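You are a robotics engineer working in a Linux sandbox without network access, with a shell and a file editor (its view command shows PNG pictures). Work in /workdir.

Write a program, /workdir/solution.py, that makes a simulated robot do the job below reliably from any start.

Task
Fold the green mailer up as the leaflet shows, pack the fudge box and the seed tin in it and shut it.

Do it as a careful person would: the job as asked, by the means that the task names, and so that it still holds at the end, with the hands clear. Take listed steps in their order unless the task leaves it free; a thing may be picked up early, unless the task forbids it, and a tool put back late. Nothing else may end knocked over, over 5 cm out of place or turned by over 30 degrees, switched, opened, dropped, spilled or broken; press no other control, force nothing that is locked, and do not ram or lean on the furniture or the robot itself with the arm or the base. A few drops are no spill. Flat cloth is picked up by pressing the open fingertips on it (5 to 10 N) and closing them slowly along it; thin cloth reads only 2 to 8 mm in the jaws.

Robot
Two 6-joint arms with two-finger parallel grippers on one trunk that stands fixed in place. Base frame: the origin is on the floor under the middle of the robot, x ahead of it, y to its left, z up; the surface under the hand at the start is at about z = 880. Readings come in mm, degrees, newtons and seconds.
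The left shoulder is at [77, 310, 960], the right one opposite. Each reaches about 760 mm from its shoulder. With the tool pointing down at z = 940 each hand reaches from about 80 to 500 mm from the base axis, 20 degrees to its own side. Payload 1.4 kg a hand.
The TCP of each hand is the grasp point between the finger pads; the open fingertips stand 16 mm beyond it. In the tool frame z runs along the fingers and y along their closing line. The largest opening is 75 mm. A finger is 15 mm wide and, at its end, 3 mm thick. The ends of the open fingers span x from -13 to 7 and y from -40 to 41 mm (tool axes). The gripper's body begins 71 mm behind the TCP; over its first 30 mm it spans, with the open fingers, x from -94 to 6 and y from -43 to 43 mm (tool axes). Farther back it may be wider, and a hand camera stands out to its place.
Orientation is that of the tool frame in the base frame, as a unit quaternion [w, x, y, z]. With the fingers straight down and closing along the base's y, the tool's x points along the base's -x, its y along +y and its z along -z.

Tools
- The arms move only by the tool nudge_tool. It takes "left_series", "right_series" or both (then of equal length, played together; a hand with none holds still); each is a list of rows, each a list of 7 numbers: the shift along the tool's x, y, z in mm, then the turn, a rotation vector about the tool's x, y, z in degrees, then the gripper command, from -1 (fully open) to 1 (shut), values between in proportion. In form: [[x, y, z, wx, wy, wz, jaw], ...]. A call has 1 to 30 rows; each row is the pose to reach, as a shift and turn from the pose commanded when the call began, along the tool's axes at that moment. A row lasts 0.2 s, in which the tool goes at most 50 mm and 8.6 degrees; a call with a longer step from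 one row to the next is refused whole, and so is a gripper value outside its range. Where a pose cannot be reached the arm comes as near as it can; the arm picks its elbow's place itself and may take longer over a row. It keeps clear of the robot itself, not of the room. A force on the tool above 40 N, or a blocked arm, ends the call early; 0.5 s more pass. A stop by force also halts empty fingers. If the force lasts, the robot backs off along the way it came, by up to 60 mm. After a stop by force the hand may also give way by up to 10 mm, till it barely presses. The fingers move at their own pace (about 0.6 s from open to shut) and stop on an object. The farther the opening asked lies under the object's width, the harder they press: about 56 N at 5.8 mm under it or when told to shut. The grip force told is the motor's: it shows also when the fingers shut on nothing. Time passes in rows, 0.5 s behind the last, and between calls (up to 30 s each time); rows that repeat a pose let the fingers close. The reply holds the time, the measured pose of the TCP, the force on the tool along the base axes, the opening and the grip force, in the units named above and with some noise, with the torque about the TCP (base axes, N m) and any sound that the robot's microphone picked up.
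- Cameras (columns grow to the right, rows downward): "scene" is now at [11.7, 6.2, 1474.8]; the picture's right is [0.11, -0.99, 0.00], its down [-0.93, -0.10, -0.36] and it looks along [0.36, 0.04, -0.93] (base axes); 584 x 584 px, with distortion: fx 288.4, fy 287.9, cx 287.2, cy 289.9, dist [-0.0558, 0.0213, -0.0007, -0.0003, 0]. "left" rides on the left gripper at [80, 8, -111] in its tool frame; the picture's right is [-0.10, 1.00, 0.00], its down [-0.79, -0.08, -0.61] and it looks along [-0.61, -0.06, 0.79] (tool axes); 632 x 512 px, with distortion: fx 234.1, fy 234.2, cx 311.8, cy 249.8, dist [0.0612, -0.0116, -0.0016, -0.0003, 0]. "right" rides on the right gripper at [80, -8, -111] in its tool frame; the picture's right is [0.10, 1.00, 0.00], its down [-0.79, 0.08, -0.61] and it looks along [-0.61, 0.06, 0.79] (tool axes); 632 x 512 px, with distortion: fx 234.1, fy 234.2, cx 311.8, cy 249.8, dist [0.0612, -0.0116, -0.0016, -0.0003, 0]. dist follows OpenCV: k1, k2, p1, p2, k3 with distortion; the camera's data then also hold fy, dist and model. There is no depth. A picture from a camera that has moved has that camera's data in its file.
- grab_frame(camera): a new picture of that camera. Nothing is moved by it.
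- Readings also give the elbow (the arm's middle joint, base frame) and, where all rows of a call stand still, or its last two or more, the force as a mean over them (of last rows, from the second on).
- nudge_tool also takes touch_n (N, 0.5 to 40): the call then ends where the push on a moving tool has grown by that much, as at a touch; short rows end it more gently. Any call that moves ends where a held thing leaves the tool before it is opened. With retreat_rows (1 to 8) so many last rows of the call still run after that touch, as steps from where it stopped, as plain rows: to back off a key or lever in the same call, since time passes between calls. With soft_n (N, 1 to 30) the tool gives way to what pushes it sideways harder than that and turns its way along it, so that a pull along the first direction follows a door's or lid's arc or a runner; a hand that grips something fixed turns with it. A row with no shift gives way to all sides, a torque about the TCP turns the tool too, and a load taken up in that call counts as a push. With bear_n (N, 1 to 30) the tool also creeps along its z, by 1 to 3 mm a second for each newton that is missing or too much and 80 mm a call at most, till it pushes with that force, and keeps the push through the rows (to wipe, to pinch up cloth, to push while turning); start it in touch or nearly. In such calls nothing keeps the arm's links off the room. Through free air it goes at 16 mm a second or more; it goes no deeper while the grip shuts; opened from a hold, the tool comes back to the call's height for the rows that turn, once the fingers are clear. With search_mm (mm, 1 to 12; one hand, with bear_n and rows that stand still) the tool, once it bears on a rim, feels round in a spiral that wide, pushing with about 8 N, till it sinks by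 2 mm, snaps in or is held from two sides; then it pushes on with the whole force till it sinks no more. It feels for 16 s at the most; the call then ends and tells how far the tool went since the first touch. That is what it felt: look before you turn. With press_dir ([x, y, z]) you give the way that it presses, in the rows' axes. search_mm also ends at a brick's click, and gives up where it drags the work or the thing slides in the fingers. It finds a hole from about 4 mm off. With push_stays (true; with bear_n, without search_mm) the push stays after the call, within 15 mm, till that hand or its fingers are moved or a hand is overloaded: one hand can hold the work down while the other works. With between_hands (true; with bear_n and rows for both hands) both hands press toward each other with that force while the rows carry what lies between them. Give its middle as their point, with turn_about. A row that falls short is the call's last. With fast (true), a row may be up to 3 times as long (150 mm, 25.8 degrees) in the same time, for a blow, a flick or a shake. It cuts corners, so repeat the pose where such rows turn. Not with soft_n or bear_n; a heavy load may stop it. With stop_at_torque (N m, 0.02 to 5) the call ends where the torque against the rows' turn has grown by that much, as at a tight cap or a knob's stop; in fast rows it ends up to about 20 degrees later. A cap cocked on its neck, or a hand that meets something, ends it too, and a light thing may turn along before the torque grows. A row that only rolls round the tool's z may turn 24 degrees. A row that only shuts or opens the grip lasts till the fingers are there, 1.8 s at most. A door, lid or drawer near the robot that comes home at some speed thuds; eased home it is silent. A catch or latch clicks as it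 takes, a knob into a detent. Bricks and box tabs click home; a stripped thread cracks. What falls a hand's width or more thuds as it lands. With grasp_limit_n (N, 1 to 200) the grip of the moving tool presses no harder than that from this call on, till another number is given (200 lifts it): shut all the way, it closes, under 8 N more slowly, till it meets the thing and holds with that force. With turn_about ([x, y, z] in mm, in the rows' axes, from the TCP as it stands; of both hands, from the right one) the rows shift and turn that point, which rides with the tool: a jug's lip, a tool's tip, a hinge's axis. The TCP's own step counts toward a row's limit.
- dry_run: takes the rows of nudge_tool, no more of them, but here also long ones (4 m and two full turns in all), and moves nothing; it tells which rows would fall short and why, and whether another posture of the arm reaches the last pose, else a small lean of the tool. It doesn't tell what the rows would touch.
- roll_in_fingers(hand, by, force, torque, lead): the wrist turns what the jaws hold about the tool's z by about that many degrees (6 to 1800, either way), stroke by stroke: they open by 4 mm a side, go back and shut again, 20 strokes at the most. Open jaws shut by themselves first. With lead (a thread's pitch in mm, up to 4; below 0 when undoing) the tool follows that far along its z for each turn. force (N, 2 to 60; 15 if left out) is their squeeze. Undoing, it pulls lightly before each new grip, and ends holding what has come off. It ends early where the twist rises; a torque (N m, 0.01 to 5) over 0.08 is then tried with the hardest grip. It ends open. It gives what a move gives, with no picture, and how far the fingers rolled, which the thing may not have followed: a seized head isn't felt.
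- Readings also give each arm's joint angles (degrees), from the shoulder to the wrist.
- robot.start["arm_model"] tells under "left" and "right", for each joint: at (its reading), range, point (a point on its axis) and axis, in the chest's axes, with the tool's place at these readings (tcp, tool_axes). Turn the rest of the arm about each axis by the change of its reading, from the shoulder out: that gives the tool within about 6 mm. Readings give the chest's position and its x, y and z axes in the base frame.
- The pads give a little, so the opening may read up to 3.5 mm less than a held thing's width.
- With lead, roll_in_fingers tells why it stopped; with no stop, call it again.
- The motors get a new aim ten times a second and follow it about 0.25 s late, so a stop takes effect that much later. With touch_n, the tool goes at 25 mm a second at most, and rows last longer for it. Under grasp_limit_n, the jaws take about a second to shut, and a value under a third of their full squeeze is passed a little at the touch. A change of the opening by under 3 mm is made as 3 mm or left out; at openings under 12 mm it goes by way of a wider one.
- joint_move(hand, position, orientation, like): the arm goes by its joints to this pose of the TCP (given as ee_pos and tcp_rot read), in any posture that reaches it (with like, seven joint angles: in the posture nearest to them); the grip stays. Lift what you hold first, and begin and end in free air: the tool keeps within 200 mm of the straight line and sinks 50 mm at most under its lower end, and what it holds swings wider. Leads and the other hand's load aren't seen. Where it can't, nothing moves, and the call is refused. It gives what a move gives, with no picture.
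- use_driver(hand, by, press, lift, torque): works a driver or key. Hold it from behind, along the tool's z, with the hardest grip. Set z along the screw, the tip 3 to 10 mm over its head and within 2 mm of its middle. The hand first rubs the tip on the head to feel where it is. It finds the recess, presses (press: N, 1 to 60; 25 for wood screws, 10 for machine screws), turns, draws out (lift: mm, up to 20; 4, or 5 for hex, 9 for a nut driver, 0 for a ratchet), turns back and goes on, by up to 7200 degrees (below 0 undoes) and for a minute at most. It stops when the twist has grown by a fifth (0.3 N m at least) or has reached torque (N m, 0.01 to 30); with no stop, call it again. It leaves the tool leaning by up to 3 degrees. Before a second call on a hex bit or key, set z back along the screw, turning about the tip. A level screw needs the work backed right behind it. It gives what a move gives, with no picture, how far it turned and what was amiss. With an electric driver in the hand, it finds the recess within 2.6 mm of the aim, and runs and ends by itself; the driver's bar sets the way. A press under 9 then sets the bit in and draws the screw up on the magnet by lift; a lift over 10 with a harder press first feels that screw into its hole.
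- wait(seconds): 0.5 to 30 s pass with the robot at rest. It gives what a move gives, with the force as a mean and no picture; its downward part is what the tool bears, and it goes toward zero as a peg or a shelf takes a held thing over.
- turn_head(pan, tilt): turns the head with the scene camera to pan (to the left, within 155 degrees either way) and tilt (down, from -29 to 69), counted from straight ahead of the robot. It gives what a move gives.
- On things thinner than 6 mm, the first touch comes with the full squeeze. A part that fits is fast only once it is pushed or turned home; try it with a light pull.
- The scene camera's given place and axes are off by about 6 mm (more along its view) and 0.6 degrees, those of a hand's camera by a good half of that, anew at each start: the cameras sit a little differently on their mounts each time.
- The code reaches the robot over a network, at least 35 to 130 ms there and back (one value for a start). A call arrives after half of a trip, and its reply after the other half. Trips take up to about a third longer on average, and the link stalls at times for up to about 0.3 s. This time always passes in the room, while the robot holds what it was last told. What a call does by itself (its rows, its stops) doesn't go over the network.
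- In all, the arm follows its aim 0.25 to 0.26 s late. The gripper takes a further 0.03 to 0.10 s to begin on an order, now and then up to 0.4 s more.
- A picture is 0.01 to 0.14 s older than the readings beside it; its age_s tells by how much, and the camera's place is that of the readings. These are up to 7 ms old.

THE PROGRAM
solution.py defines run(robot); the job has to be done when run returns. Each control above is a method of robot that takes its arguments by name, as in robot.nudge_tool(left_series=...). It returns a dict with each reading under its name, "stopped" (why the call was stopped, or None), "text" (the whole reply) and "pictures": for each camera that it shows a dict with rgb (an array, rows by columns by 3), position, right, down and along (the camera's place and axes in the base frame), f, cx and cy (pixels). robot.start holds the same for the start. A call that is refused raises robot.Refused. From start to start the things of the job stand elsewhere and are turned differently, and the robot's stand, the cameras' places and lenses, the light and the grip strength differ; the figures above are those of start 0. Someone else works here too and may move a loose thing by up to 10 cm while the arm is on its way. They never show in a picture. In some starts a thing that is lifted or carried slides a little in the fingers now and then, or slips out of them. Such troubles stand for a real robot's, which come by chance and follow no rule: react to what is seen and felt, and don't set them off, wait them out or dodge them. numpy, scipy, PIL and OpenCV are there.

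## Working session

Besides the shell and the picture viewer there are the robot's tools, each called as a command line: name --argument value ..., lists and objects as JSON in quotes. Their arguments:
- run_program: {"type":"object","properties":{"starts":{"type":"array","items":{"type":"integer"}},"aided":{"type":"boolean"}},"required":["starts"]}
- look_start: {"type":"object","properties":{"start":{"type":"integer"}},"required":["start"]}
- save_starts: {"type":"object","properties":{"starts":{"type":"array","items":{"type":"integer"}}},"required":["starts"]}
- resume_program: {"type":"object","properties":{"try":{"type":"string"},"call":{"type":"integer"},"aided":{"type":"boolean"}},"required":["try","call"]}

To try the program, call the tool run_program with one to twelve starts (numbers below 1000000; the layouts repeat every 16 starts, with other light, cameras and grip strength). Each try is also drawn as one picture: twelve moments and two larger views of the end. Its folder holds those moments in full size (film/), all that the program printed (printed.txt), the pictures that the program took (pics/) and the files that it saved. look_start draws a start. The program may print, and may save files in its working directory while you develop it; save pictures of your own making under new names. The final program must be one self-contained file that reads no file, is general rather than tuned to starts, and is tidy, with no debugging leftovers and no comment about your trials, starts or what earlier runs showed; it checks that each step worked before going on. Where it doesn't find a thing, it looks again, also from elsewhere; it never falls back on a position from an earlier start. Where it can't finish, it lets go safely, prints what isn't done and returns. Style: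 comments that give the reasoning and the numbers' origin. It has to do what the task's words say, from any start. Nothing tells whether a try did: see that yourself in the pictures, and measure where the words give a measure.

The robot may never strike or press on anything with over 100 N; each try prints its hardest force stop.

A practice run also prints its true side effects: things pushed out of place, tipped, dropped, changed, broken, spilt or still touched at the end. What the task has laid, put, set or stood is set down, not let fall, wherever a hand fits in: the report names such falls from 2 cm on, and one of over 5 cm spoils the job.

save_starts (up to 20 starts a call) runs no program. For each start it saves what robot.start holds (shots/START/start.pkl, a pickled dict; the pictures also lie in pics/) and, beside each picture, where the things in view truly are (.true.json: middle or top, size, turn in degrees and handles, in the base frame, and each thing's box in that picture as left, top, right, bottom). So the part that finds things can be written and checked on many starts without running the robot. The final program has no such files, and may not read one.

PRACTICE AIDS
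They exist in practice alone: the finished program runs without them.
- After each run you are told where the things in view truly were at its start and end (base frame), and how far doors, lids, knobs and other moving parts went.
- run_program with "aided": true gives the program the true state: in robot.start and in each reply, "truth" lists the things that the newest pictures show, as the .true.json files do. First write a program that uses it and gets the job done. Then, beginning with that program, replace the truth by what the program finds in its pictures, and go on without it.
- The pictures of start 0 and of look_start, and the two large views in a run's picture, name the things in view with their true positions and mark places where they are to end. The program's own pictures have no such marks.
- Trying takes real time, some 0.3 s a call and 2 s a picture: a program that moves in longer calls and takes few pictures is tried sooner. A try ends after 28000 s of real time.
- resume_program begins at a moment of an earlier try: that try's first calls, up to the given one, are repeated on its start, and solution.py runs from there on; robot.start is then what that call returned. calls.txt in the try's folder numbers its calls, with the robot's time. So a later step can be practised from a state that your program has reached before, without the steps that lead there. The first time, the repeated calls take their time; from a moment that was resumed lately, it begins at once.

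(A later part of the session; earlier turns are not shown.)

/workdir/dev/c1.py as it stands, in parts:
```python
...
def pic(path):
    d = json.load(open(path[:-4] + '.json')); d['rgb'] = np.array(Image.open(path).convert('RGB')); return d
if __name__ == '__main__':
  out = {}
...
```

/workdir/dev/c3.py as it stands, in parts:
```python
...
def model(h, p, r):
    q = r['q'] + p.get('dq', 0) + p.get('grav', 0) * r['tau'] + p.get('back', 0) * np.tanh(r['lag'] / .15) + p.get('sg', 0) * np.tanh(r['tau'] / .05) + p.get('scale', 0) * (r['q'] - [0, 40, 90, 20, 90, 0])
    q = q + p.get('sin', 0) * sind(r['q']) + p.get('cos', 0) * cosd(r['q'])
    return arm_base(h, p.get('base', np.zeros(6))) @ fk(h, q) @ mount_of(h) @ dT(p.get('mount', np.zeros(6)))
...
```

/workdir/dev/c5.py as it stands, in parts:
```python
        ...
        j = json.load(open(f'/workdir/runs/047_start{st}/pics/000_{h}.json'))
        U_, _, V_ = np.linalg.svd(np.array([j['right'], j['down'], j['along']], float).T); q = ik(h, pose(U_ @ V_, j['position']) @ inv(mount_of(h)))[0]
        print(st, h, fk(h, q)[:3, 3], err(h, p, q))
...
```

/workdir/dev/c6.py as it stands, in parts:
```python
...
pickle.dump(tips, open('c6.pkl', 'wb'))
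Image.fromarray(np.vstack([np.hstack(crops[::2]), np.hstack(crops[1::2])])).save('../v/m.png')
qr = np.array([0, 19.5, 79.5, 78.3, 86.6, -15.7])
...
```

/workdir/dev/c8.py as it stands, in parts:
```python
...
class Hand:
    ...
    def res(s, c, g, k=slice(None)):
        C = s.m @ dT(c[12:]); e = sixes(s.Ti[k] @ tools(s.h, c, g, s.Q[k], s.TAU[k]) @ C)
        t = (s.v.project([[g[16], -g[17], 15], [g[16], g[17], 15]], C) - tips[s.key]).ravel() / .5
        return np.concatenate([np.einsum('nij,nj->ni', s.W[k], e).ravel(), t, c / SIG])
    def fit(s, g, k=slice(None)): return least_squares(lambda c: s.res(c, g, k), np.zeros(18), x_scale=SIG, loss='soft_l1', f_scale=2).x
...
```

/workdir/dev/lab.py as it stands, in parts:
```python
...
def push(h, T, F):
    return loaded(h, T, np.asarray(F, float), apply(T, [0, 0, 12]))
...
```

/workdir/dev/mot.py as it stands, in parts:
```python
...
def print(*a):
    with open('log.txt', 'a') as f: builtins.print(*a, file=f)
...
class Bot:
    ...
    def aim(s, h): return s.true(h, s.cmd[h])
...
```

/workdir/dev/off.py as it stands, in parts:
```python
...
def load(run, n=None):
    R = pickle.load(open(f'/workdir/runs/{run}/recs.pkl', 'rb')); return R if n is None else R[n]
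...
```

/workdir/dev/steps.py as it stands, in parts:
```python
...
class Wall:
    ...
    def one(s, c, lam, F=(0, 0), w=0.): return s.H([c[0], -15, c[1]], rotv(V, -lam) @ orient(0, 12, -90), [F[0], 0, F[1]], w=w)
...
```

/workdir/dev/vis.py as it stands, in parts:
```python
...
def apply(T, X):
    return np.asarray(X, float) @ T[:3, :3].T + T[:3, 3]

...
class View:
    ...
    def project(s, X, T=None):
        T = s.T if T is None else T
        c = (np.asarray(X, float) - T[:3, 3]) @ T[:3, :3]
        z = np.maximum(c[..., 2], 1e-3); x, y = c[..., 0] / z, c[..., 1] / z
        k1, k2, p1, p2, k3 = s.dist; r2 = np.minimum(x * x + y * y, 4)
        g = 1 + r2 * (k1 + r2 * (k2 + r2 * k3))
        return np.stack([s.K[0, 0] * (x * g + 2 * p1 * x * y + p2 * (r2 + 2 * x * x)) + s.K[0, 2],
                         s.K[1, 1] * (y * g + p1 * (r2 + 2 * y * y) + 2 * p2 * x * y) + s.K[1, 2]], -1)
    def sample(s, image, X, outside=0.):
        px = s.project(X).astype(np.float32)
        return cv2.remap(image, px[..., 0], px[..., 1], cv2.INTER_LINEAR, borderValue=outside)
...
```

```bash
cd /workdir/dev; cat > c9.py <<'EOF'
exec(open('c1.py').read().split("if __name__")[0])
D = pickle.load(open('c1.pkl', 'rb'))
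def rect(u0, u1, v0, v1):
    us = np.arange(u0, u1, .125); vs = np.arange(v1, v0, -.125); UU, VV = np.meshgrid(us, vs); acc = []
    for st in (0, 2, 4):
        M, L = D[st]
        for x in L:
            if x['tag'] != 'view' or len(x['match'][0]) < 150: continue
            v = View(pic(x['f'])); v.T = x['T']; X = apply(M, np.stack([UU, VV, 0 * UU + 1.45], -1)); c = X.mean((0, 1)); d = c - v.T[:3, 3]; px = v.project(X[::40, ::40])
            if px[..., 1].max() < 215 and px[..., 1].min() > 0 and 0 < px[..., 0].min() and px[..., 0].max() < 630 and -d[2] / np.linalg.norm(d) > .7: acc.append((np.linalg.norm(d), v.sample(v.rgb, X)))
    acc.sort(key=lambda a: a[0]); im = np.median([a[1] for a in acc[:5]], 0).astype(np.uint8)
    for u in range(u0, u1, 10): cv2.putText(im, str(u), (int((u - u0) * 8), 12), 0, .4, (255, 255, 255)); cv2.line(im, (int((u - u0) * 8), 0), (int((u - u0) * 8), 999), (255, 255, 255))
    for v in range(v0, v1, 10): cv2.putText(im, str(v), (0, int((v1 - v) * 8)), 0, .4, (255, 255, 255)); cv2.line(im, (0, int((v1 - v) * 8)), (999, int((v1 - v) * 8)), (255, 255, 255))
    return im
Image.fromarray(np.hstack([rect(-30, 30, -160, -80), rect(-260, -220, -10, 70), rect(220, 260, -10, 70)])).save('../v/m.png')
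EOF
python3 c9.py
```

```text
numpy/_core/fromnumeric.py:3860: RuntimeWarning: Mean of empty slice.
  return _methods._mean(a, axis=axis, dtype=dtype,
numpy/_core/_methods.py:144: RuntimeWarning: invalid value encountered in scalar divide
  ret = ret.dtype.type(ret / rcount)
/workdir/dev/c9.py:11: RuntimeWarning: invalid value encountered in cast
  acc.sort(key=lambda a: a[0]); im = np.median([a[1] for a in acc[:5]], 0).astype(np.uint8)
Traceback (most recent call last):
  File "/workdir/dev/c9.py", line 15, in <module>
    Image.fromarray(np.hstack([rect(-30, 30, -160, -80), rect(-260, -220, -10, 70), rect(220, 260, -10, 70)])).save('../v/m.png')
                                                                                    ~~~~^^^^^^^^^^^^^^^^^^^
  File "/workdir/dev/c9.py", line 12, in rect
    for u in range(u0, u1, 10): cv2.putText(im, str(u), (int((u - u0) * 8), 12), 0, .4, (255, 255, 255)); cv2.line(im, (int((u - u0) * 8), 0), (int((u - u0) * 8), 999), (255, 255, 255))
                                ~~~~~~~~~~~^^^^^^^^^^^^^^^^^^^^^^^^^^^^^^^^^^^^^^^^^^^^^^^^^^^^^^^^^^^^^
cv2.error: OpenCV(4.12.0) :-1: error: (-5:Bad argument) in function 'putText'
> Overload resolution failed:
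>  - img is not a numpy array, neither a scalar
>  - Expected Ptr<cv::UMat> for argument 'img'
```

View /workdir/v/m.png

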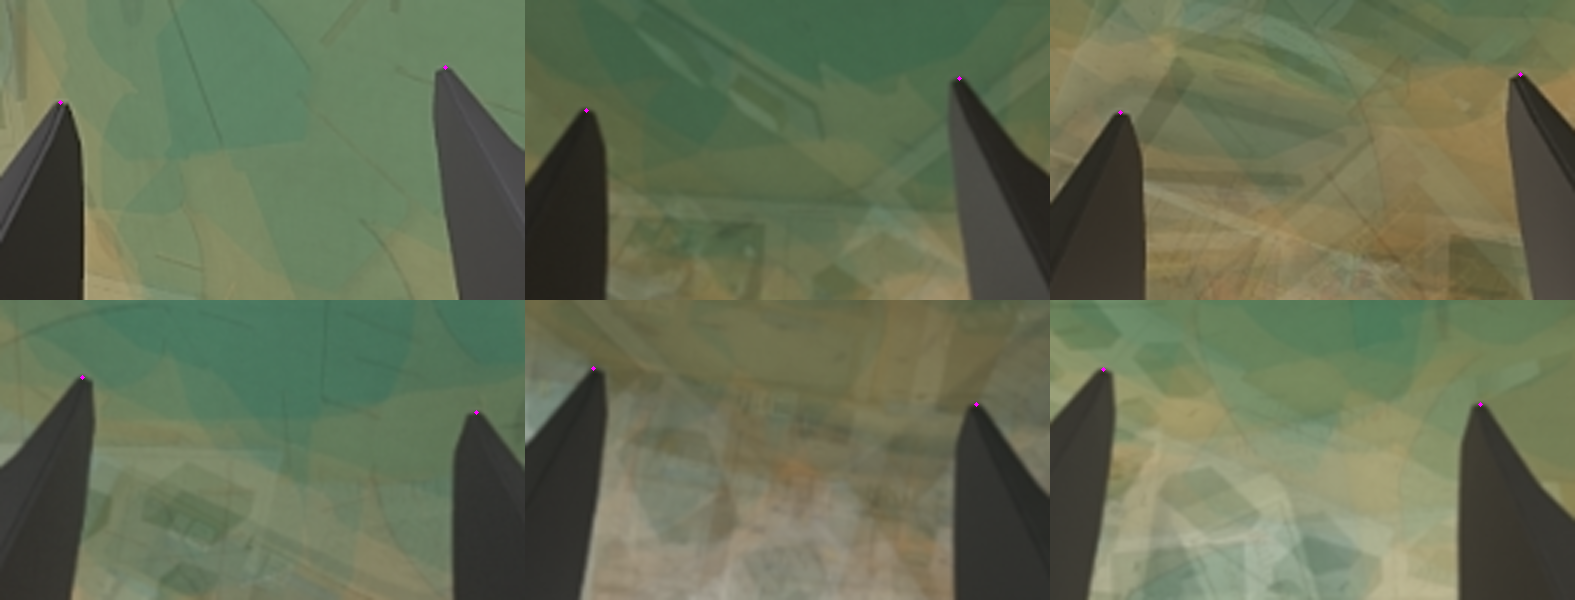

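```bash
cd /workdir/dev; sed -i 's/for st in (0, 2, 4)/for st in (0, 1, 2, 4, 5, 6, 7)/; s/> \.7: acc/> .55: acc/; s/, rect(220, 260, -10, 70)//' c9.py; python3 c9.py
```

```text
(no output)
```

View /workdir/v/m.png

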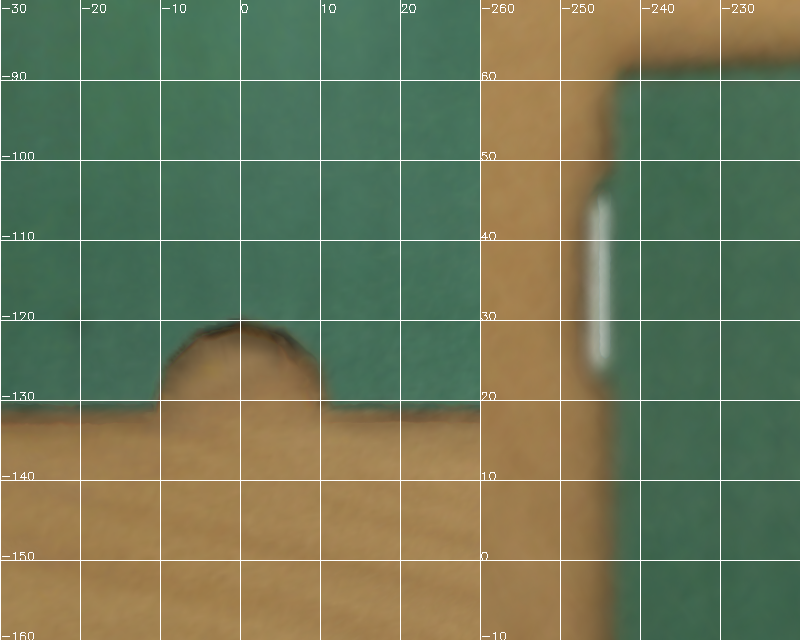

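```bash
mkdir -p /workdir/src; cd /workdir/src; cat > a_geometry.py <<'EOF'
"""Fold the green roll-end mailer, pack the fudge box and the seed tin in it, and shut it.

The order is the leaflet's: front and back wall up, the four ears in, each side rolled over its
ears until the tabs click, the goods in, wings and tuck flap in, lid down.

The flat blank, whose shape is known, first serves to calibrate the arms and cameras. From then
on its outline is fitted in the pictures before every step (where does it lie?) and after it (did
the fold take?). Creases keep only about 55 % of a bend, so most are folded well past their goal.

Units are mm, degrees and N. A pose is a 4 x 4 matrix. The box frame has its origin on the table
under the middle of the base, u to the right, v toward the lid and z up.
"""
from itertools import product
from typing import NamedTuple

import cv2
import numpy as np
from scipy.ndimage import gaussian_filter, map_coordinates
from scipy.optimize import least_squares
from scipy.spatial import cKDTree
from scipy.spatial.transform import Rotation


class Trouble(Exception):
    """A step cannot be done, or did not work although it was repeated."""


# ---------------------------------------------------------------------------------- geometry

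U, V, Z = np.eye(3)


def sind(angle):
    return np.sin(np.radians(angle))


def cosd(angle):
    return np.cos(np.radians(angle))


def pose(rotation, position):
    T = np.eye(4)
    T[:3, :3], T[:3, 3] = rotation, position
    return T


def shift(vector):
    return pose(np.eye(3), vector)


def turn(axis, angle):
    """Rotation matrix about a unit axis."""
    x, y, z = axis
    K = np.array([[0, -z, y], [z, 0, -x], [-y, x, 0]])
    return np.eye(3) + sind(angle) * K + (1 - cosd(angle)) * K @ K


def about(point, axis, angle):
    """The motion that turns about the line through a point."""
    R = turn(axis, angle)
    return pose(R, point - R @ point)


def inv(T):
    return pose(T[:3, :3].T, -T[:3, :3].T @ T[:3, 3])


def apply(T, points):
    return np.asarray(points, float) @ T[:3, :3].T + T[:3, 3]


def to_six(T):
    """A pose as shift and rotation vector, the form of a row of nudge_tool."""
    return np.concatenate([T[:3, 3], Rotation.from_matrix(T[:3, :3]).as_rotvec(degrees=True)])


def from_six(six):
    return pose(Rotation.from_rotvec(six[3:], degrees=True).as_matrix(), six[:3])


def apart(A, B):
    """Distance and angle between two poses."""
    return np.linalg.norm(to_six(inv(A) @ B).reshape(2, 3), axis=1)


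def between(A, B, share):
    return A @ from_six(share * to_six(inv(A) @ B))


def level(x, y, z, yaw):
    return pose(turn(Z, yaw), [x, y, z])


def yaw_of(T):
    return np.degrees(np.arctan2(T[1, 0], T[0, 0]))


def to_block(points, low, high):
    """Distance of points from a block that is square to the axes."""
    return np.linalg.norm(np.maximum(np.maximum(low - points, points - high), 0), axis=-1)


EOF
cat > b_arm.py <<'EOF'
# -------------------------------------------------------------------------------------- arms

TIP = 16  # the fingertips stand this far beyond the TCP
OPEN = 75


class Aim(NamedTuple):
    """Where a hand is truly to be, its opening (None: as it is) and the force it is to exert."""
    pose: np.ndarray
    gap: float = None
    force: np.ndarray = np.zeros(3)

    def moved(self, motion):
        return self._replace(pose=motion @ self.pose)

    def withdrawn(self, back, up=0):
        """Drawn back along the fingers and lifted, pressing on nothing."""
        return Aim(shift(up * Z) @ self.pose @ shift(-back * Z), self.gap)

    def opened(self, gap):
        return self._replace(gap=gap)

    def pressing(self, force):
        return self._replace(force=np.asarray(force, float))


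class Arm:
    """Kinematics of one arm, and the difference between where it is read and where it is."""

    # Joints of the left arm at the angles HOME, and their ranges, from the robot's arm model.
    HOME = np.array([0, 0, 90, 0, 90, 0])
    POINTS = np.array([[60, 300, 919.1], [80, 300, 960], [80, 300, 1224],
                       [325, 300, 1284], [399, 300, 1284], [434.3, 300, 1284]])
    AXES = np.array([[0, 0, -1], [0, 1, 0], [0, 1, 0], [0, 1, 0], [0, 0, 1], [-1, 0, 0]])
    LOW = np.array([-148, -88, 2, -88, 2, -118])
    HIGH = np.array([173, 118, 175, 88, 178, 118])
    # N m per radian, from how far the hand stays behind its command under a known push.
    STIFFNESS = np.array([330, 330, 190, 20, 13, 10])
    # Sag that the motors do not see, in degrees per metre of the hand's lever. This and the tilt
    # of the mount in placed() belong to the arm's build and were measured with its camera.
    SAG = np.array([0, 1.14, 0.65, 4.5, 6.46, 0])
    # Usual size of what calibrate() finds: offsets of the six joints, a shift of the whole arm,
    # and the shift and turn of the camera on its mount.
    SPREAD = np.array([.6, .4, .5, 2.5, 1.3, 1.9, 2.5, 1.5, 1, 2, 2, 3.2, .25, .25, .2])

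    def __init__(self, name, start):
        self.name = name
        self.side = 1 if name == 'left' else -1
        self.errors = np.zeros(15)
        self.command = self.read(start)
        self.mount = inv(self.command) @ camera_pose(start['pictures'][name])
        self.aim = Aim(self.true_pose(self.command), OPEN)

    def read(self, reply):
        w, x, y, z = reply[self.name + '_tcp_rot']
        return pose(Rotation.from_quat([x, y, z, w]).as_matrix(), reply[self.name + '_ee_pos'])

    def chain(self, angles):
        """Tool poses, joint points and joint axes for rows of joint angles."""
        angles = np.atleast_2d(angles) - self.HOME
        T = np.tile(np.eye(4), (len(angles), 1, 1))
        points, axes = [], []
        for point, axis, q in zip(self.POINTS * [1, self.side, 1],
                                  self.AXES * [self.side, 1, self.side], angles.T):
            points.append(T[:, :3, :3] @ point + T[:, :3, 3])
            axes.append(T[:, :3, :3] @ axis)
            joint = np.tile(np.eye(4), (len(angles), 1, 1))
            joint[:, :3, :3] = Rotation.from_rotvec(np.outer(q, axis), degrees=True).as_matrix()
            joint[:, :3, 3] = point - joint[:, :3, :3] @ point
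            T = T @ joint
        tool = pose(turn(V, 90), [565.3, 300 * self.side, 1240])
        return T @ tool, np.stack(points, 1), np.stack(axes, 1)

    def solve(self, T):
        """Joint angles for a tool pose, and the degrees left to the nearest limit (< 0: none)."""
        x, z = T[:3, 0], T[:3, 2]
        wrist = T[:3, 3] - 44 * x - 166.3 * z - [60, 300 * self.side, 960]
        heading = np.arctan2(wrist[1], wrist[0])
        ahead = np.array([np.cos(heading), np.sin(heading), 0])
        across = np.array([-ahead[1], ahead[0], 0])
        # Joints 2 to 4 are parallel: a two-link arm in the upright plane through the wrist.
        pitch = np.arctan2(-z[2], z @ ahead)
        out = np.hypot(wrist[0], wrist[1]) - 20 - 74 * np.cos(pitch)
        up = wrist[2] + 74 * np.sin(pitch)
        upper, fore, reach = 264, np.hypot(245, 60), np.hypot(out, up)
        bend = np.arccos(np.clip((reach**2 - upper**2 - fore**2) / (2 * upper * fore), -1, 1))
        q2 = np.arctan2(out, up) - np.arctan2(fore * np.sin(bend), upper + fore * np.cos(bend))
        q3 = bend + np.arctan2(60, 245)
        q4 = (pitch - q2 - q3 + 1.5 * np.pi) % (2 * np.pi) - np.pi
        q5 = np.pi / 2 + self.side * np.arcsin(np.clip(z @ across, -1, 1))
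        x0 = -ahead * np.sin(pitch) - Z * np.cos(pitch)
        roll = np.arctan2(-T[:3, 1] @ x0, x @ x0)
        q = np.degrees([-self.side * heading, q2, q3, q4, q5, -self.side * roll])
        return q, min((q - self.LOW).min(), (self.HIGH - q).min(), (upper + fore - reach) / 1.5)

    def torques(self, q, point, force):
        """Joint torques (N m) of a force at a point that is given in the tool frame."""
        (T,), (points,), (axes,) = self.chain(q)
        return np.cross(axes, apply(T, point) - points) @ force / 1000

    def offsets(self, q):
        return self.errors[:6] + self.SAG * self.torques(q, [-44, 0, -110], -Z)

    def placed(self):
        """Where the arm as a whole truly stands. The joint offsets are made up for at one
        posture, hand down in front of the shoulder, so the tool is read rightly there."""
        posture = np.array([0, 20, 80, 80, 90, 0])
        read, true = self.chain([posture, posture + self.errors[:6]])[0][:, :3, 3]
        return shift(self.errors[6:9] + [-0.5, 0, 2.8] + read - true) @ about(read, V, -1.13)

    def true_pose(self, read):
        q = self.solve(read)[0]
        return self.placed() @ self.chain(q + self.offsets(q))[0][0]

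    def true_camera(self, read_camera):
        return self.true_pose(read_camera @ inv(self.mount)) @ self.mount @ from_six(self.errors[9:])

    def command_for(self, aim):
        """The pose to command. The joints are soft, so a force is had by aiming past the spot."""
        q, margin = self.solve(inv(self.placed()) @ aim.pose)
        if margin < -1:
            raise Trouble(f'the {self.name} hand cannot reach')
        give = np.degrees(self.torques(q, TIP * Z, aim.force) / self.STIFFNESS)
        return self.chain(q - self.offsets(q) + give)[0][0]

    def balls(self, angles, gap, load=()):
        """Centres (for each row of angles) and radii of balls that cover hand and forearm."""
        fingers = [(x, side * (gap / 2 + half), z, half + 5) for side in (-1, 1)
                   for x, z, half in ((-1, 10, 2), (-4, -6, 4), (-9, -24, 8), (-16, -46, 12))]
        rack = [(x, y, -84, 19) for x in (-79, -56, -32, -9) for y in (-29, 0, 29)]
        rest = [(-44, 0, -115, 33), (-44, 0, -145, 33), (10, 0, -135, 12), (45, 0, -135, 14),
                (87, 8 * self.side, -121, 24)]
        hand = np.array(fingers + rack + rest + list(load), float)
        T, joints, _ = self.chain(angles)
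        on_hand = hand[:, :3] @ T[:, :3, :3].transpose(0, 2, 1) + T[:, None, :3, 3]
        on_arm = [joints[:, 4]] + [joints[:, 3] + t * (joints[:, 2] - joints[:, 3])
                                   for t in (0, .2, .4, .6, .8)]
        return (np.concatenate([on_hand, np.stack(on_arm, 1)], 1),
                np.concatenate([hand[:, 3], [40, 45, 38, 38, 38, 38]]))


def self_clearance(centres, radii, other):
    """Room of each ball beyond the 38 mm that the robot keeps from its own shoulder plate and
    from the balls of its other arm."""
    to_plate = to_block(centres, np.array([-81, -420, 873]), np.array([145, 420, 893]))
    to_other = np.linalg.norm(centres[..., None, :] - other[0], axis=-1) - other[1]
    return np.minimum(to_plate, to_other.min(-1)) - radii - 38


EOF
cat > c_mailer.py <<'EOF'
# ------------------------------------------------------------------------------------ mailer

CARD = 2.9  # thickness


class Panel:
    """One stiff piece of the blank: the crease that joins it to its parent, and its outline."""

    def __init__(self, parent, hinge, axis, outline):
        self.parent, self.hinge, self.axis = parent, np.array([*hinge, CARD / 2]), axis
        corners = np.array(outline, np.float32)
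        if cv2.contourArea(corners, oriented=True) < 0:
            corners = corners[::-1].copy()
        rim, along = [], []
        for a, b in zip(corners, np.roll(corners, -1, axis=0)):
            length = np.linalg.norm(b - a)
            count = int(length / 6) + 1
            rim += [a + (b - a) * (k + 0.5) / count for k in range(count)]
            along += [(b - a) / length] * count
        (u0, v0), (u1, v1) = corners.min(0), corners.max(0)
        grid = [p for p in product(np.arange(u0 + 4, u1, 9), np.arange(v0 + 4, v1, 9))
                if cv2.pointPolygonTest(corners, (float(p[0]), float(p[1])), False) > 0]
        self.corners, self.rim, self.cloud = (
            np.insert(np.array(p, float), 2, CARD / 2, axis=1) for p in (corners, rim, rim + grid))
        self.along = np.insert(np.array(along, float), 2, 0, axis=1)


def die_cut():
    """The panels as they lie flat, measured in hand-camera pictures. Parents come first."""
    def whole(half):
        return half + [(-u, v) for u, v in half[::-1]]

    notch = [(4, -120.8), (9, -124.8), (11, -131)]
    panels = {
        'base': Panel(None, (0, 0), U, whole([(108.4, -66.5), (108.4, 66.5)])),
        'front': Panel('base', (0, -66.5), -U, whole(notch + [(105, -131), (105, -66.5)])),
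        'back': Panel('base', (0, 66.5), U, whole([(105, 66.5), (105, 131.5)])),
        'lid': Panel('back', (0, 131.5), U, whole([(97.3, 131.5), (97.3, 261.5)])),
        'flap': Panel('lid', (0, 261.5), U,
                      whole([(91.7, 261.5), (91.7, 301), (86, 315), (71, 322)]))}
    for side, sign in (('left', -1), ('right', 1)):
        for name, parent, outline in (
                ('front ear', 'front',
                 [(105, -129.3), (143, -126.3), (167, -112.7), (167, -69.7), (105, -69.7)]),
                ('back ear', 'back',
                 [(105, 69.7), (167, 69.7), (167, 113), (143, 126.7), (105, 129.6)]),
                ('outer wall', 'base',
                 [(108.4, -67.6), (173.4, -67.6), (173.4, 67.6), (108.4, 67.6)]),
                ('wall top', side + ' outer wall',
                 [(173.4, -63.3), (180, -63.3), (180, 63.3), (173.4, 63.3)]),
                ('inner wall', side + ' wall top',
                 [(180, -63), (243.2, -60.4), (243.2, 60.4), (180, 63)]),
                ('wing', 'lid', [(97.3, 135.3), (112, 139.7), (125.2, 149.7), (136, 162.5),
                                 (152.5, 189.5), (152.5, 236.7), (97.3, 255.6)])):
            panels[f'{side} {name}'] = Panel(parent, (sign * outline[0][0], 0), -sign * V,
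                                             [(sign * u, v) for u, v in outline])
    return panels


PANELS = die_cut()


def folded(name, folds):
    """The motion that takes a panel from the flat blank to where these fold angles put it."""
    panel = PANELS[name]
    if panel.parent is None:
        return np.eye(4)
    return folded(panel.parent, folds) @ about(panel.hinge, panel.axis, folds.get(name, 0))


class Box(NamedTuple):
    """The mailer's pose on the table and the angle of each crease (0: flat)."""
    pose: np.ndarray
    folds: dict

    def frames(self):
        frames = {None: self.pose}
        for name, panel in PANELS.items():
            frames[name] = frames[panel.parent] @ about(panel.hinge, panel.axis,
                                                        self.folds.get(name, 0))
        return [frames[name] for name in PANELS]

    def cloud(self):
        return np.vstack([apply(F, p.cloud) for F, p in zip(self.frames(), PANELS.values())])

    def bent(self, folds):
        return Box(self.pose, {**self.folds, **folds})

    def slid(self, du, dv, angle):
        return Box(self.pose @ level(du, dv, 0, angle), self.folds)


EOF
cat > d_vision.py <<'EOF'
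# ------------------------------------------------------------------------------------ vision

# (G - R) / (G + R + 20) is about 0.2 on the card, -0.14 on the wood and 0 on the grey robot,
# in light and in shade. An edge between card and wood is therefore never the robot's.
GREEN, WOOD = 0.08, -0.045


def camera_pose(picture):
    axes = np.array([picture['right'], picture['down'], picture['along']], float).T
    return pose(Rotation.from_matrix(axes).as_matrix(), picture['position'])


class View:
    """A picture and the pose of the camera that took it."""

    def __init__(self, picture):
        self.rgb = picture['rgb'].astype(np.float32)
        self.pose = camera_pose(picture)
        self.focal = np.array([picture['f'], picture['fy']])
        self.centre = np.array([picture['cx'], picture['cy']])
        self.lens = picture['dist']
        red, green = self.rgb[..., 0], self.rgb[..., 1]
        self.green = gaussian_filter((green - red) / (green + red + 20), 0.6)
        self.votes = (self.green > GREEN).astype(np.float32) - (self.green < WOOD)

    def project(self, points, camera=None):
        c = apply(inv(self.pose if camera is None else camera), points)
        depth = np.maximum(c[..., 2], 20)
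        x, y = c[..., 0] / depth, c[..., 1] / depth
        k1, k2, p1, p2, k3 = self.lens
        r2 = np.minimum(x * x + y * y, 4)  # the polynomial folds back outside the picture
        radial = 1 + r2 * (k1 + r2 * (k2 + r2 * k3))
        return self.centre + self.focal * np.stack(
            [x * radial + 2 * p1 * x * y + p2 * (r2 + 2 * x * x),
             y * radial + p1 * (r2 + 2 * y * y) + 2 * p2 * x * y], -1)

    def from_above(self, image, centre, cell, count):
        """An image of this view as it falls on the level plane through centre (rows along y)."""
        steps = np.arange(-count, count + 1) * cell
        x, y = np.meshgrid(steps, steps)
        pixels = self.project(centre + np.stack([x, y, 0 * x], -1)).astype(np.float32)
        return cv2.remap(image, pixels[..., 0], pixels[..., 1], cv2.INTER_LINEAR)

    def mask(self, box):
        mask = np.zeros(self.green.shape, np.uint8)
        for frame, panel in zip(box.frames(), PANELS.values()):
            rim = self.project(apply(frame, panel.rim))
            cv2.fillPoly(mask, [np.round(rim * 8).astype(np.int32)], 1, shift=3)
        return mask

    def agreement(self, box):
        """Green pixels less wood pixels inside the box's outline, as square mm at its distance."""
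        scale = np.linalg.norm(box.pose[:3, 3] - self.pose[:3, 3]) / self.focal[0]
        return float(self.votes[self.mask(box) > 0].sum()) * scale**2

    def outline(self, box, reach):
        """Match the box's outline with steps from green to wood within reach pixels of it.
        Returns, for each match, its panel, its point on it, the pixel and the normal there."""
        rows = []
        for k, (frame, panel) in enumerate(zip(box.frames(), PANELS.values())):
            # Cut edges are brown, so the green ends at the rim of the face that the camera sees.
            facing = np.sign(apply(inv(frame), self.pose[:3, 3])[2] - CARD / 2)
            rim = panel.rim + facing * CARD / 2 * Z
            pixel = self.project(apply(frame, rim))
            along = self.project(apply(frame, rim + panel.along)) - pixel
            normal = facing * along[:, ::-1] * [-1, 1]
            normal /= np.linalg.norm(normal, axis=1, keepdims=True) + 1e-9
            ahead = apply(inv(self.pose) @ frame, rim)[:, 2] > 40
            rows.append(np.column_stack([np.full(len(rim), k), rim, pixel, normal])[ahead])
        rows = np.vstack(rows)

        def scan(image, rows, steps, **options):
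            at = rows[:, None, 4:6] + rows[:, None, 6:] * steps[:, None]
            return map_coordinates(image, [at[..., 1], at[..., 0]], **options)

        covered = scan(self.mask(box), rows, np.array([-3, 2.5, 4.5]), order=0, cval=2)
        rows = rows[(covered == [1, 0, 0]).all(1)]
        steps = np.arange(-reach - 3, reach + 3.1, 0.5)
        g = scan(self.green, rows, steps, order=1)
        is_edge = (g[:, :-12] > GREEN) & (np.minimum(g[:, 12:], g[:, 9:-3]) < WOOD)
        drop, steps = (g[:, 4:-8] - g[:, 8:-4]) * is_edge, steps[6:-6]
        best = (drop * (1 - 0.3 * np.abs(steps) / reach)).argmax(1)
        # The middle of the drop, to a fraction of a pixel.
        weight = np.maximum(drop - drop[np.arange(len(rows)), best, None] / 2, 0)
        weight *= np.abs(steps - steps[best, None]) < 2
        found = (drop.max(1) > 0.05) & (best > 0) & (best < len(steps) - 1)
        rows, weight = rows[found], weight[found]
        pixel = rows[:, 4:6] + rows[:, 6:] * (weight @ steps / weight.sum(1))[:, None]
        return rows[:, 0].astype(int), rows[:, 1:4], pixel, rows[:, 6:]


def search_box(view, box, half, angles, cell=5):
    """Slide the box by up to half mm and turn it by each angle, for the best match of its shape
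    with the green in the picture. Returns the score (1: perfect) and the box as found."""
    eye, centre = view.pose[:3, 3], box.pose[:3, 3]
    size, extra = int(400 / cell), int(half / cell)  # the blank reaches 330 mm from its origin
    seen = view.from_above(view.votes, centre, cell, size + extra)
    best = (-1, box)
    for angle in angles:
        trial = box.slid(0, 0, angle)
        shape = np.zeros((2 * size + 1,) * 2, np.uint8)
        for frame, panel in zip(trial.frames(), PANELS.values()):
            rays = apply(frame, panel.corners) - eye
            cast = eye + rays * (centre[2] - eye[2]) / rays[:, 2:] - centre
            cv2.fillPoly(shape, [np.round((cast[:, :2] / cell + size) * 8).astype(np.int32)], 1,
                         shift=3)
        template = 2 * shape.astype(np.float32) - cv2.dilate(shape, np.ones((11, 11)))
        scores = cv2.matchTemplate(seen, template, cv2.TM_CCORR) / np.abs(template).sum()
        _, score, _, (i, j) = cv2.minMaxLoc(scores)
        if score > best[0]:
            moved = shift([(i - extra) * cell, (j - extra) * cell, 0])
            best = (score, Box(moved @ trial.pose, box.folds))
    return best


def fit_box(views, box, slide, bends, slack, reaches=(12, 8, 5, 3, 3)):
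    """Fit the box's outline to the views. slide (mm, mm, degrees), bends (degrees, by crease) and
    slack (mm, degrees) say how far box, creases and cameras may be from where they are thought
    to be. The views' poses are corrected in place. Returns the box, the number of matches and the
    covariance of the last camera's pose."""
    names = list(bends)
    spread = np.concatenate([slide, list(bends.values()), np.tile(np.repeat(slack, 3), len(views))])
    cameras = [view.pose for view in views]
    x = np.zeros(len(spread))

    def unpack(x):
        p = x * spread
        folds = {name: box.folds.get(name, 0) + d for name, d in zip(names, p[3:])}
        nudges = p[3 + len(names):].reshape(-1, 6)
        return box.slid(*p[:3]).bent(folds), [C @ from_six(d) for C, d in zip(cameras, nudges)]

    def misses(x):
        trial, poses = unpack(x)
        frames = np.array(trial.frames())
        out = []
        for view, camera, (panel, point, pixel, normal) in zip(views, poses, matches):
            points = np.einsum('nij,nj->ni', frames[panel, :3, :3], point) + frames[panel, :3, 3]
            out.append(((view.project(points, camera) - pixel) * normal).sum(1))
        return np.concatenate(out)

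    fitted = box
    for reach in reaches:
        matches = [view.outline(fitted, reach) for view in views]
        miss = misses(x)
        slopes = np.column_stack([(misses(x + 1e-3 * e) - miss) / 1e-3 for e in np.eye(len(x))])
        step = np.zeros(len(x))
        for _ in range(6):
            # Neighbouring matches err together, so each counts as good to 1.5 pixels only.
            weight = 1 / (1 + ((miss + slopes @ step) / (reach / 4))**2) / 1.5**2
            information = (slopes.T * weight) @ slopes + np.eye(len(x))
            step = -np.linalg.solve(information, (slopes.T * weight) @ miss + x)
        x += step
        fitted, poses = unpack(x)
        for view, camera in zip(views, poses):
            view.pose = camera
    covariance = np.linalg.inv(information) * np.outer(spread, spread)
    return fitted, int((np.abs(misses(x)) < 1.5).sum()), covariance[-6:, -6:]


def track(views, box, expected):
    """The box as the views (the scene's first) show it now. expected names the creases that were
    worked on, with the angle that each should have."""
    def agreement(trial):
        return sum(view.agreement(trial) for view in views)

    before, box = box, box.bent(expected)
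    # It normally moves by a few mm, but someone may have pushed it by up to 100 mm.
    here = search_box(views[0], box, 5, [0])[0]
    score, found = search_box(views[0], box, 120, np.arange(-24, 25, 4))
    if score > here + 0.06:
        box = found
    for name, goal in expected.items():
        # Try every angle that the crease can have been left at; where the pictures are silent,
        # 3 square mm a degree decide for the expected one.
        low, high = sorted([before.folds.get(name, 0), goal])
        angles = np.arange(low - 6, high + 19, 4)
        scores = [agreement(box.bent({name: a})) - 3 * abs(a - goal) for a in angles]
        box = box.bent({name: angles[np.argmax(scores)]})
    bends = {name: 8 if name in expected else 2.5 for name in PANELS if name != 'base'}
    return fit_box(views, box, (8, 8, 3), bends, (1, 0.15))[0]


FINGERTIPS = np.array([[5.9, -39.4, 15], [5.9, 39.4, 15]])  # the open tips as the camera sees them


def find_fingertips(views, mount):
    """Pixels of the two tips: what stays grey in all views while the table behind it changes."""
    colour = np.mean([np.abs(view.rgb[..., 1] - view.rgb[..., 0]) for view in views], 0)
    tips = []
    for guess in views[0].project(FINGERTIPS, mount):
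        left, top = np.round(guess).astype(int) - 16
        patch = cv2.resize(colour[top:top + 33, left:left + 33], None, fx=4, fy=4)
        grey = patch < np.percentile(patch, [5, 70]).mean()
        labels = cv2.connectedComponents(grey.astype(np.uint8))[1]
        ys, xs = np.nonzero(labels == np.bincount(labels[grey]).argmax())
        tips.append([left + (xs[ys < ys.min() + 8].mean() + 0.5) / 4 - 0.5,
                     top + ys.min() / 4 - 0.5])
    return np.array(tips)


def calibrate(shots, box):
    """Find each arm's errors from its camera's views of the flat blank and of its own fingertips.
    shots maps an arm to its views. Returns the blank as both arms together place it."""
    sightings, tips = [], {}
    for arm, views in shots.items():
        tips[arm] = find_fingertips(views, arm.mount)
        for view in views:
            read = view.pose
            found = search_box(view, box, 70, np.arange(-8, 9, 2), cell=4)[1]
            view.pose = box.pose @ inv(found.pose) @ read
            _, count, covariance = fit_box([view], box, (0, 0, 0), {}, (15, 4), (14, 8, 4, 3, 3))
            if count > 90:
                # No arm model is better than about 0.5 mm and 0.1 degrees.
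                covariance += np.diag(np.repeat([0.5, 0.1], 3)**2)
                weight = np.linalg.cholesky(np.linalg.inv(covariance)).T
                sightings.append((arm, read, inv(view.pose) @ box.pose, weight))
        if sum(sighting[0] is arm for sighting in sightings) < 2:
            raise Trouble(f'the {arm.name} camera does not see the blank well enough')

    def misses(x):
        out = [x]
        for arm, errors in zip(shots, x[4:].reshape(-1, 15)):
            arm.errors = errors * arm.SPREAD
            seen = shots[arm][0].project(FINGERTIPS, arm.mount @ from_six(arm.errors[9:]))
            out.append((seen - tips[arm]).ravel() / 0.5)
        for arm, read, blank_in_camera, weight in sightings:
            out.append(weight @ to_six(blank_in_camera @ inv(blank(x)) @ arm.true_camera(read)))
        return np.concatenate(out)

    def blank(x):
        return box.pose @ level(*x[:4] * [30, 30, 30, 5])

    x = least_squares(misses, np.zeros(4 + 15 * len(shots)), loss='soft_l1', f_scale=2).x
    misses(x)  # leaves the best errors in the arms
    return Box(blank(x), {})


EOF
cat > ../dev/core.py <<'EOF'
import glob, json, pickle, time, os
from PIL import Image
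for f in sorted(glob.glob('/workdir/src/[a-z]_*.py')): exec(compile(open(f).read(), f, 'exec'))
np.set_printoptions(precision=1, suppress=True, linewidth=220)
def pic(path):
    d = json.load(open(path[:-4] + '.json')); d['rgb'] = np.array(Image.open(path).convert('RGB')); return d
def start_of(st): return pickle.load(open(f'/workdir/shots/{st}/start.pkl', 'rb'))
NAMES = {'front wall': 'front', 'back wall': 'back', 'lid': 'lid', 'tuck flap': 'flap'}
for w in ('left', 'right'):
    NAMES.update({f'{w} {k}': f'{w} {k}' for k in ('front ear', 'back ear', 'outer wall', 'wall top', 'inner wall')}); NAMES[f'{w} lid wing'] = f'{w} wing'
def overlay(view, box, path=None):
    im = cv2.resize(view.rgb.astype(np.uint8), None, fx=2, fy=2, interpolation=cv2.INTER_CUBIC)
    for F, p in zip(box.frames(), PANELS.values()):
        cv2.polylines(im, [np.round((view.project(apply(F, p.rim)) * 2 + .5) * 8).astype(np.int32)], True, (255, 255, 255), 1, cv2.LINE_AA, 3)
    for q in view.outline(box, 3)[2]: cv2.circle(im, tuple(np.round(q * 2 + .5).astype(int).tolist()), 2, (255, 0, 255), -1)
    if path: Image.fromarray(im).save(path)
    return im
EOF
cat > ../dev/k1.py <<'EOF'
exec(open('core.py').read())
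D = pickle.load(open('c1.pkl', 'rb')); out = {}
for st, (M, L) in D.items():
    t0 = time.time(); r = start_of(st); arms = [Arm(h, r) for h in ('left', 'right')]
    sv = View(pic(L[0]['f'])); sc, box = search_box(sv, Box(level(400, 150, 740, 0), {}), 350, np.arange(-180, 180, 5), 8)
    sc2, box = search_box(sv, box, 20, np.arange(-4, 4.1, 1), 3); t1 = time.time()
    shots = {a: [View(pic(x['f'])) for x in L if x['c'] == a.name and x['tag'] == 'view' and x['r'][a.name + '_width'] > 70 and len(x['match'][0]) > 140][:4] for a in arms}
    box = calibrate(shots, box); told = sv.pose; t2 = time.time()
    _, n, cov = fit_box([sv], box, (0, 0, 0), {}, (6, .6))
    E = []; tz = []
    for a in arms:
        for x in L:
            if x['c'] == a.name and len(x['match'][0]) > 130 and x['tag'] == 'view':
                C = a.mount @ from_six(a.errors[9:]); E.append(np.linalg.norm(((box.pose @ inv(shift([0, 0, -1.45]) @ M) @ x['T'] - a.true_camera(x['told'])) @ inv(C) @ [0, 0, 16, 1])[:3]))
            if x['c'] == a.name and x['tag'] == 'touch': tz.append(apply(a.true_pose(a.read(x['r'])), [0, 0, 16])[2] - box.pose[2, 3] - 2.9)
    print(st, round(sc, 2), round(sc2, 2), box.pose[:3, 3] - M[:3, 3] + [0, 0, 1.45], round(yaw_of(box.pose) - yaw_of(M), 1), n, np.percentile(E, [50, 90]), np.array(tz), to_six(inv(told) @ sv.pose), np.array([t1 - t0, t2 - t1]))
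    out[st] = ([a.errors for a in arms], inv(told) @ sv.pose, box.pose)
pickle.dump(out, open('k1.pkl', 'wb'))
EOF
cd ../dev; python3 k1.py
```

```text
0 0.89 0.94 [-1.   0.5  1.3] 0.7 322 [1.5 2.2] [-0.7  2.7  0.6  2.9] [-0.4  6.4 -0.4  0.4  0.1 -0.7] [0.2 2.8]
1 0.91 0.94 [0.4 0.3 0.2] 0.3 322 [1.8 3.1] [-1.3  2.2 -0.   3.5] [ 0.5  2.8 -6.6 -0.1  0.4  0.4] [0.2 3.4]
2 0.89 0.94 [-0.8  0.4  0.7] -0.4 324 [1.6 2.7] [-1.   1.9  0.4] [ 5.8 -1.  -3.1  0.3 -0.1 -0.3] [0.2 2.8]
3 0.82 0.88 [ 0.3 -0.7 -1. ] 0.4 273 [1.3 3.4] [1.1 2.5 1.1 3.7] [  7.7   5.4 -10.5  -0.    0.3   0.1] [0.2 2.4]
4 0.9 0.94 [-0.4 -0.5 -0.1] -0.4 322 [1.4 2.3] [0.1 3.1] [ 1.2  2.5 -3.3  0.1 -0.3 -0.3] [0.2 2.8]
5 0.81 0.88 [ 0.4 -0.9 -0.4] 0.4 273 [1.4 3. ] [ 0.6  3.6 -0.5  2.5] [ 4.4  3.1 -9.1  0.6 -0.  -0.5] [0.1 2.1]
6 0.91 0.93 [-1.4  0.1  0.3] -0.2 317 [1.3 2.4] [0.7 4.2 1.5 3.2] [ 2.1  0.4 -2.5  0.3  0.3 -0.4] [0.1 2.7]
7 0.84 0.91 [0.2 0.4 0.5] 0.2 296 [1.4 2.3] [-0.   2.  -0.2  1.9] [ 2.4 -0.3 -6.6  0.1  0.2  0.3] [0.1 2.7]
8 0.81 0.91 [ 0.8 -1.4 -0.6] 0.8 291 [1.7 2.2] [0.5 3.6 2.6 4.6] [  0.2   2.1 -11.8  -0.   -0.3  -0.3] [0.1 3.1]
10 0.88 0.93 [-0.1  1.3 -0.2] 0.2 297 [1.7 3.2] [ 0.4  3.9 -0.7  3. ] [ 0.1  4.5 -8.5 -0.5  0.2 -0.2] [0.1 3.3]
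12 0.85 0.9 [-0.9  1.4 -0.3] 0.1 322 [1.5 2.1] [-1.4  3.1 -0.3  3.2] [ 3.2  1.6 -5.1  0.7 -0.4  0.3] [0.1 2.9]
13 0.89 0.92 [-1.2 -0.3  1. ] 0.1 318 [1.2 2. ] [-0.8  3.2  3.5] [  2.3   5.4 -16.6   0.   -0.1  -0.1] [0.1 2.9]
```

```bash
cd /workdir/dev; cat > k2.py <<'EOF'
exec(open('core.py').read())
errs, dscene, M0 = pickle.load(open('k1.pkl', 'rb'))[0]; r = start_of(0); arms = {h: Arm(h, r) for h in ('left', 'right')}
for a, e in zip(arms.values(), errs): a.errors = e
G = M0 @ inv(level(352, 92, 740, -76)); rng = np.random.default_rng(0); ims = []
for run in sorted(glob.glob('/workdir/runs/0[234]*_start0'))[2:-1]:
    if not os.path.exists(run + '/recs.pkl'): continue
    recs = pickle.load(open(run + '/recs.pkl', 'rb')); states = pickle.load(open(run + '/state.pkl', 'rb'))
    for f in sorted(glob.glob(run + '/pics/*_scene.png')):
        n = int(os.path.basename(f)[:3])
        if n not in states or 'ang' not in states[n]: continue
        m = [t for t in recs[n].get('truth', []) if t['name'] == 'green mailer']
        if not m or m[0]['tilt'] > 1: continue
        m = m[0]; true = Box(G @ level(*m['centre'][:2], 740, m['yaw']), {NAMES[k]: a for k, a in states[n]['ang'].items() if k in NAMES})
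        v = View(pic(f)); v.pose = v.pose @ dscene
        prior = true.slid(*rng.normal(size=3) * [6, 6, 2]).bent({k: a + rng.normal() * 2 for k, a in true.folds.items()})
        t0 = time.time(); box = track([v], prior, {'back': true.folds.get('back', 0) + rng.normal() * 5}); D = inv(true.pose) @ box.pose
        print(run[-10:-7], n, D[:2, 3], round(yaw_of(D), 1), len(v.outline(box, 2)[0]), {k: int(box.folds[k] - a) for k, a in true.folds.items() if abs(box.folds[k] - a) > 4}, round(time.time() - t0, 1))
        ims.append(overlay(v, box)[250:700, 350:800])
ims = ims[::max(1, len(ims) // 8)][:8]
Image.fromarray(np.vstack([np.hstack(ims[:4]), np.hstack(ims[4:8])])).save('../v/m.png')
EOF
python3 k2.py
```

```text
Traceback (most recent call last):
  File "/workdir/dev/k2.py", line 20, in <module>
    Image.fromarray(np.vstack([np.hstack(ims[:4]), np.hstack(ims[4:8])])).save('../v/m.png')
                               ~~~~~~~~~^^^^^^^^^
ValueError: need at least one array to concatenate
```

View /workdir/v/m.png

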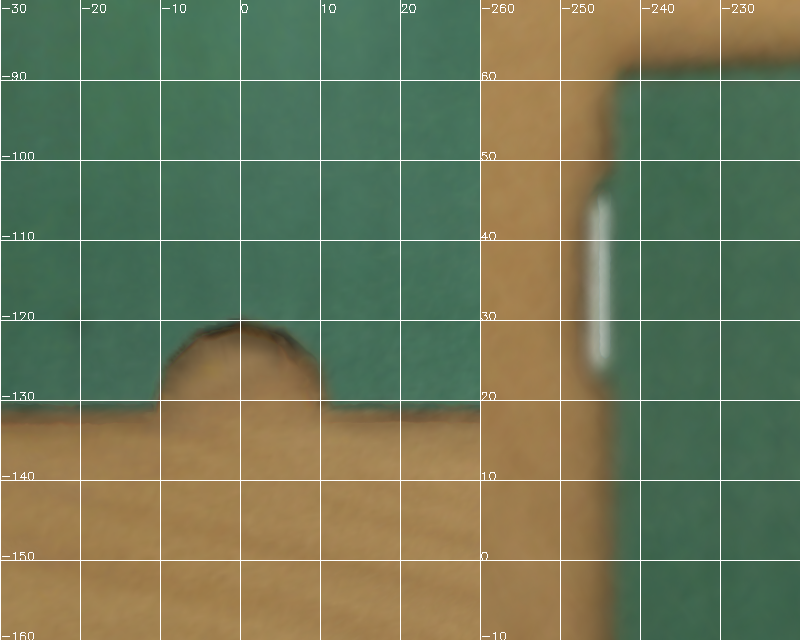

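```bash
cd /workdir/runs; for r in 030 032 035 038 039 046; do echo $r; ls ${r}_start0 ${r}_start0/pics | tr '\n' ' ' | sed 's/[0-9]*_[a-z]*.json//g'; echo; done; python3 -c "
import pickle
r=pickle.load(open('038_start0/recs.pkl','rb')); print(list(r)); s=pickle.load(open('038_start0/state.pkl','rb')); print(list(s), s[274].keys()); print(r[274].keys())"; tail -3 038_start0/calls.txt | cut -c1-200
```

```text
030
030_start0: calls.txt film film.png log.txt pics printed.txt recs.pkl solution.py state.pkl  030_start0/pics:  230_left.png  253_left.png 
032
032_start0: calls.txt film film.png log.txt pics printed.txt recs.pkl solution.py state.pkl  032_start0/pics:  268_scene.png  273_right.png  276_right.png  278_right.png 
035
035_start0: calls.txt film film.png log.txt pics printed.txt recs.pkl solution.py state.pkl  035_start0/pics:  306_scene.png 
038
038_start0: calls.txt film film.png log.txt pics printed.txt recs.pkl solution.py state.pkl  038_start0/pics:  315_scene.png  317_right.png  321_right.png  323_right.png  327_right.png  330_right.png  334_right.png  336_right.png  340_right.png  342_scene.png 
039
039_start0: calls.txt film film.png log.txt pics printed.txt recs.pkl solution.py state.pkl  039_start0/pics:  344_scene.png  351_scene.png  355_scene.png  357_scene.png  359_scene.png 
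046
046_start0: calls.txt film film.png log.txt pics printed.txt recs.pkl solution.py state.pkl  046_start0/pics:  380_right.png  385_right.png  389_scene.png  391_scene.png 
[249, 250, 251, 252, 253, 254, 255, 256, 257, 258, 259, 260, 261, 262, 263, 264, 265, 266, 267, 268, 269, 270, 271, 272, 273, 274]
[249, 250, 251, 252, 253, 254, 255, 256, 257, 258, 259, 260, 261, 262, 263, 264, 265, 266, 267, 268, 269, 270, 271, 272, 273, 274] dict_keys(['n', 'cmd', 'jaw', 'mem', 'ang'])
dict_keys(['stopped', 't', 'left_ee_pos', 'left_tcp_rot', 'left_force', 'left_ft_torque', 'left_width', 'left_finger_force', 'left_joint angles', 'left_elbow', 'right_ee_pos', 'right_tcp_rot', 'right_force', 'right_ft_torque', 'right_width', 'right_finger_force', 'right_joint angles', 'right_elbow', "right joints allow a turn about the tool's z of", 'chest position', 'chest axes', 'head pan, tilt', 'truth'])
272 394.9 s grab_frame
273 398.2 s nudge_tool
274 398.3 s grab_frame
```

```bash
cd /workdir/dev; python3 - <<'EOF'
s = open('k2.py').read()
s = s.replace("""    for f in sorted(glob.glob(run + '/pics/*_scene.png')):
        n = int(os.path.basename(f)[:3])
""", """    ns = [int(l.split()[0]) for l in open(run + '/calls.txt') if 'grab_frame' in l and l.split()[0].isdigit() and int(l.split()[0]) in states]; fs = sorted(glob.glob(run + '/pics/*.png'))
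    if len(ns) != len(fs): continue
    for n, f in zip(ns, fs):
        if 'scene' not in f: continue
""")
open('k2.py', 'w').write(s)
EOF
python3 k2.py
```

```text
032 211 [1.8 0.3] -0.2 284 {'right back ear': -4, 'back': 25} 0.1
035 242 [-1.2  2.1] -1.4 166 {} 0.1Traceback (most recent call last):
  File "/workdir/dev/k2.py", line 22, in <module>
    Image.fromarray(np.vstack([np.hstack(ims[:4]), np.hstack(ims[4:8])])).save('../v/m.png')
                                                   ~~~~~~~~~^^^^^^^^^^
    return _nx.concatenate(arrs, 1, dtype=dtype, casting=casting)
           ~~~~~~~~~~~~~~~^^^^^^^^^^^^^^^^^^^^^^^^^^^^^^^^^^^^^^^
ValueError: need at least one array to concatenate
```

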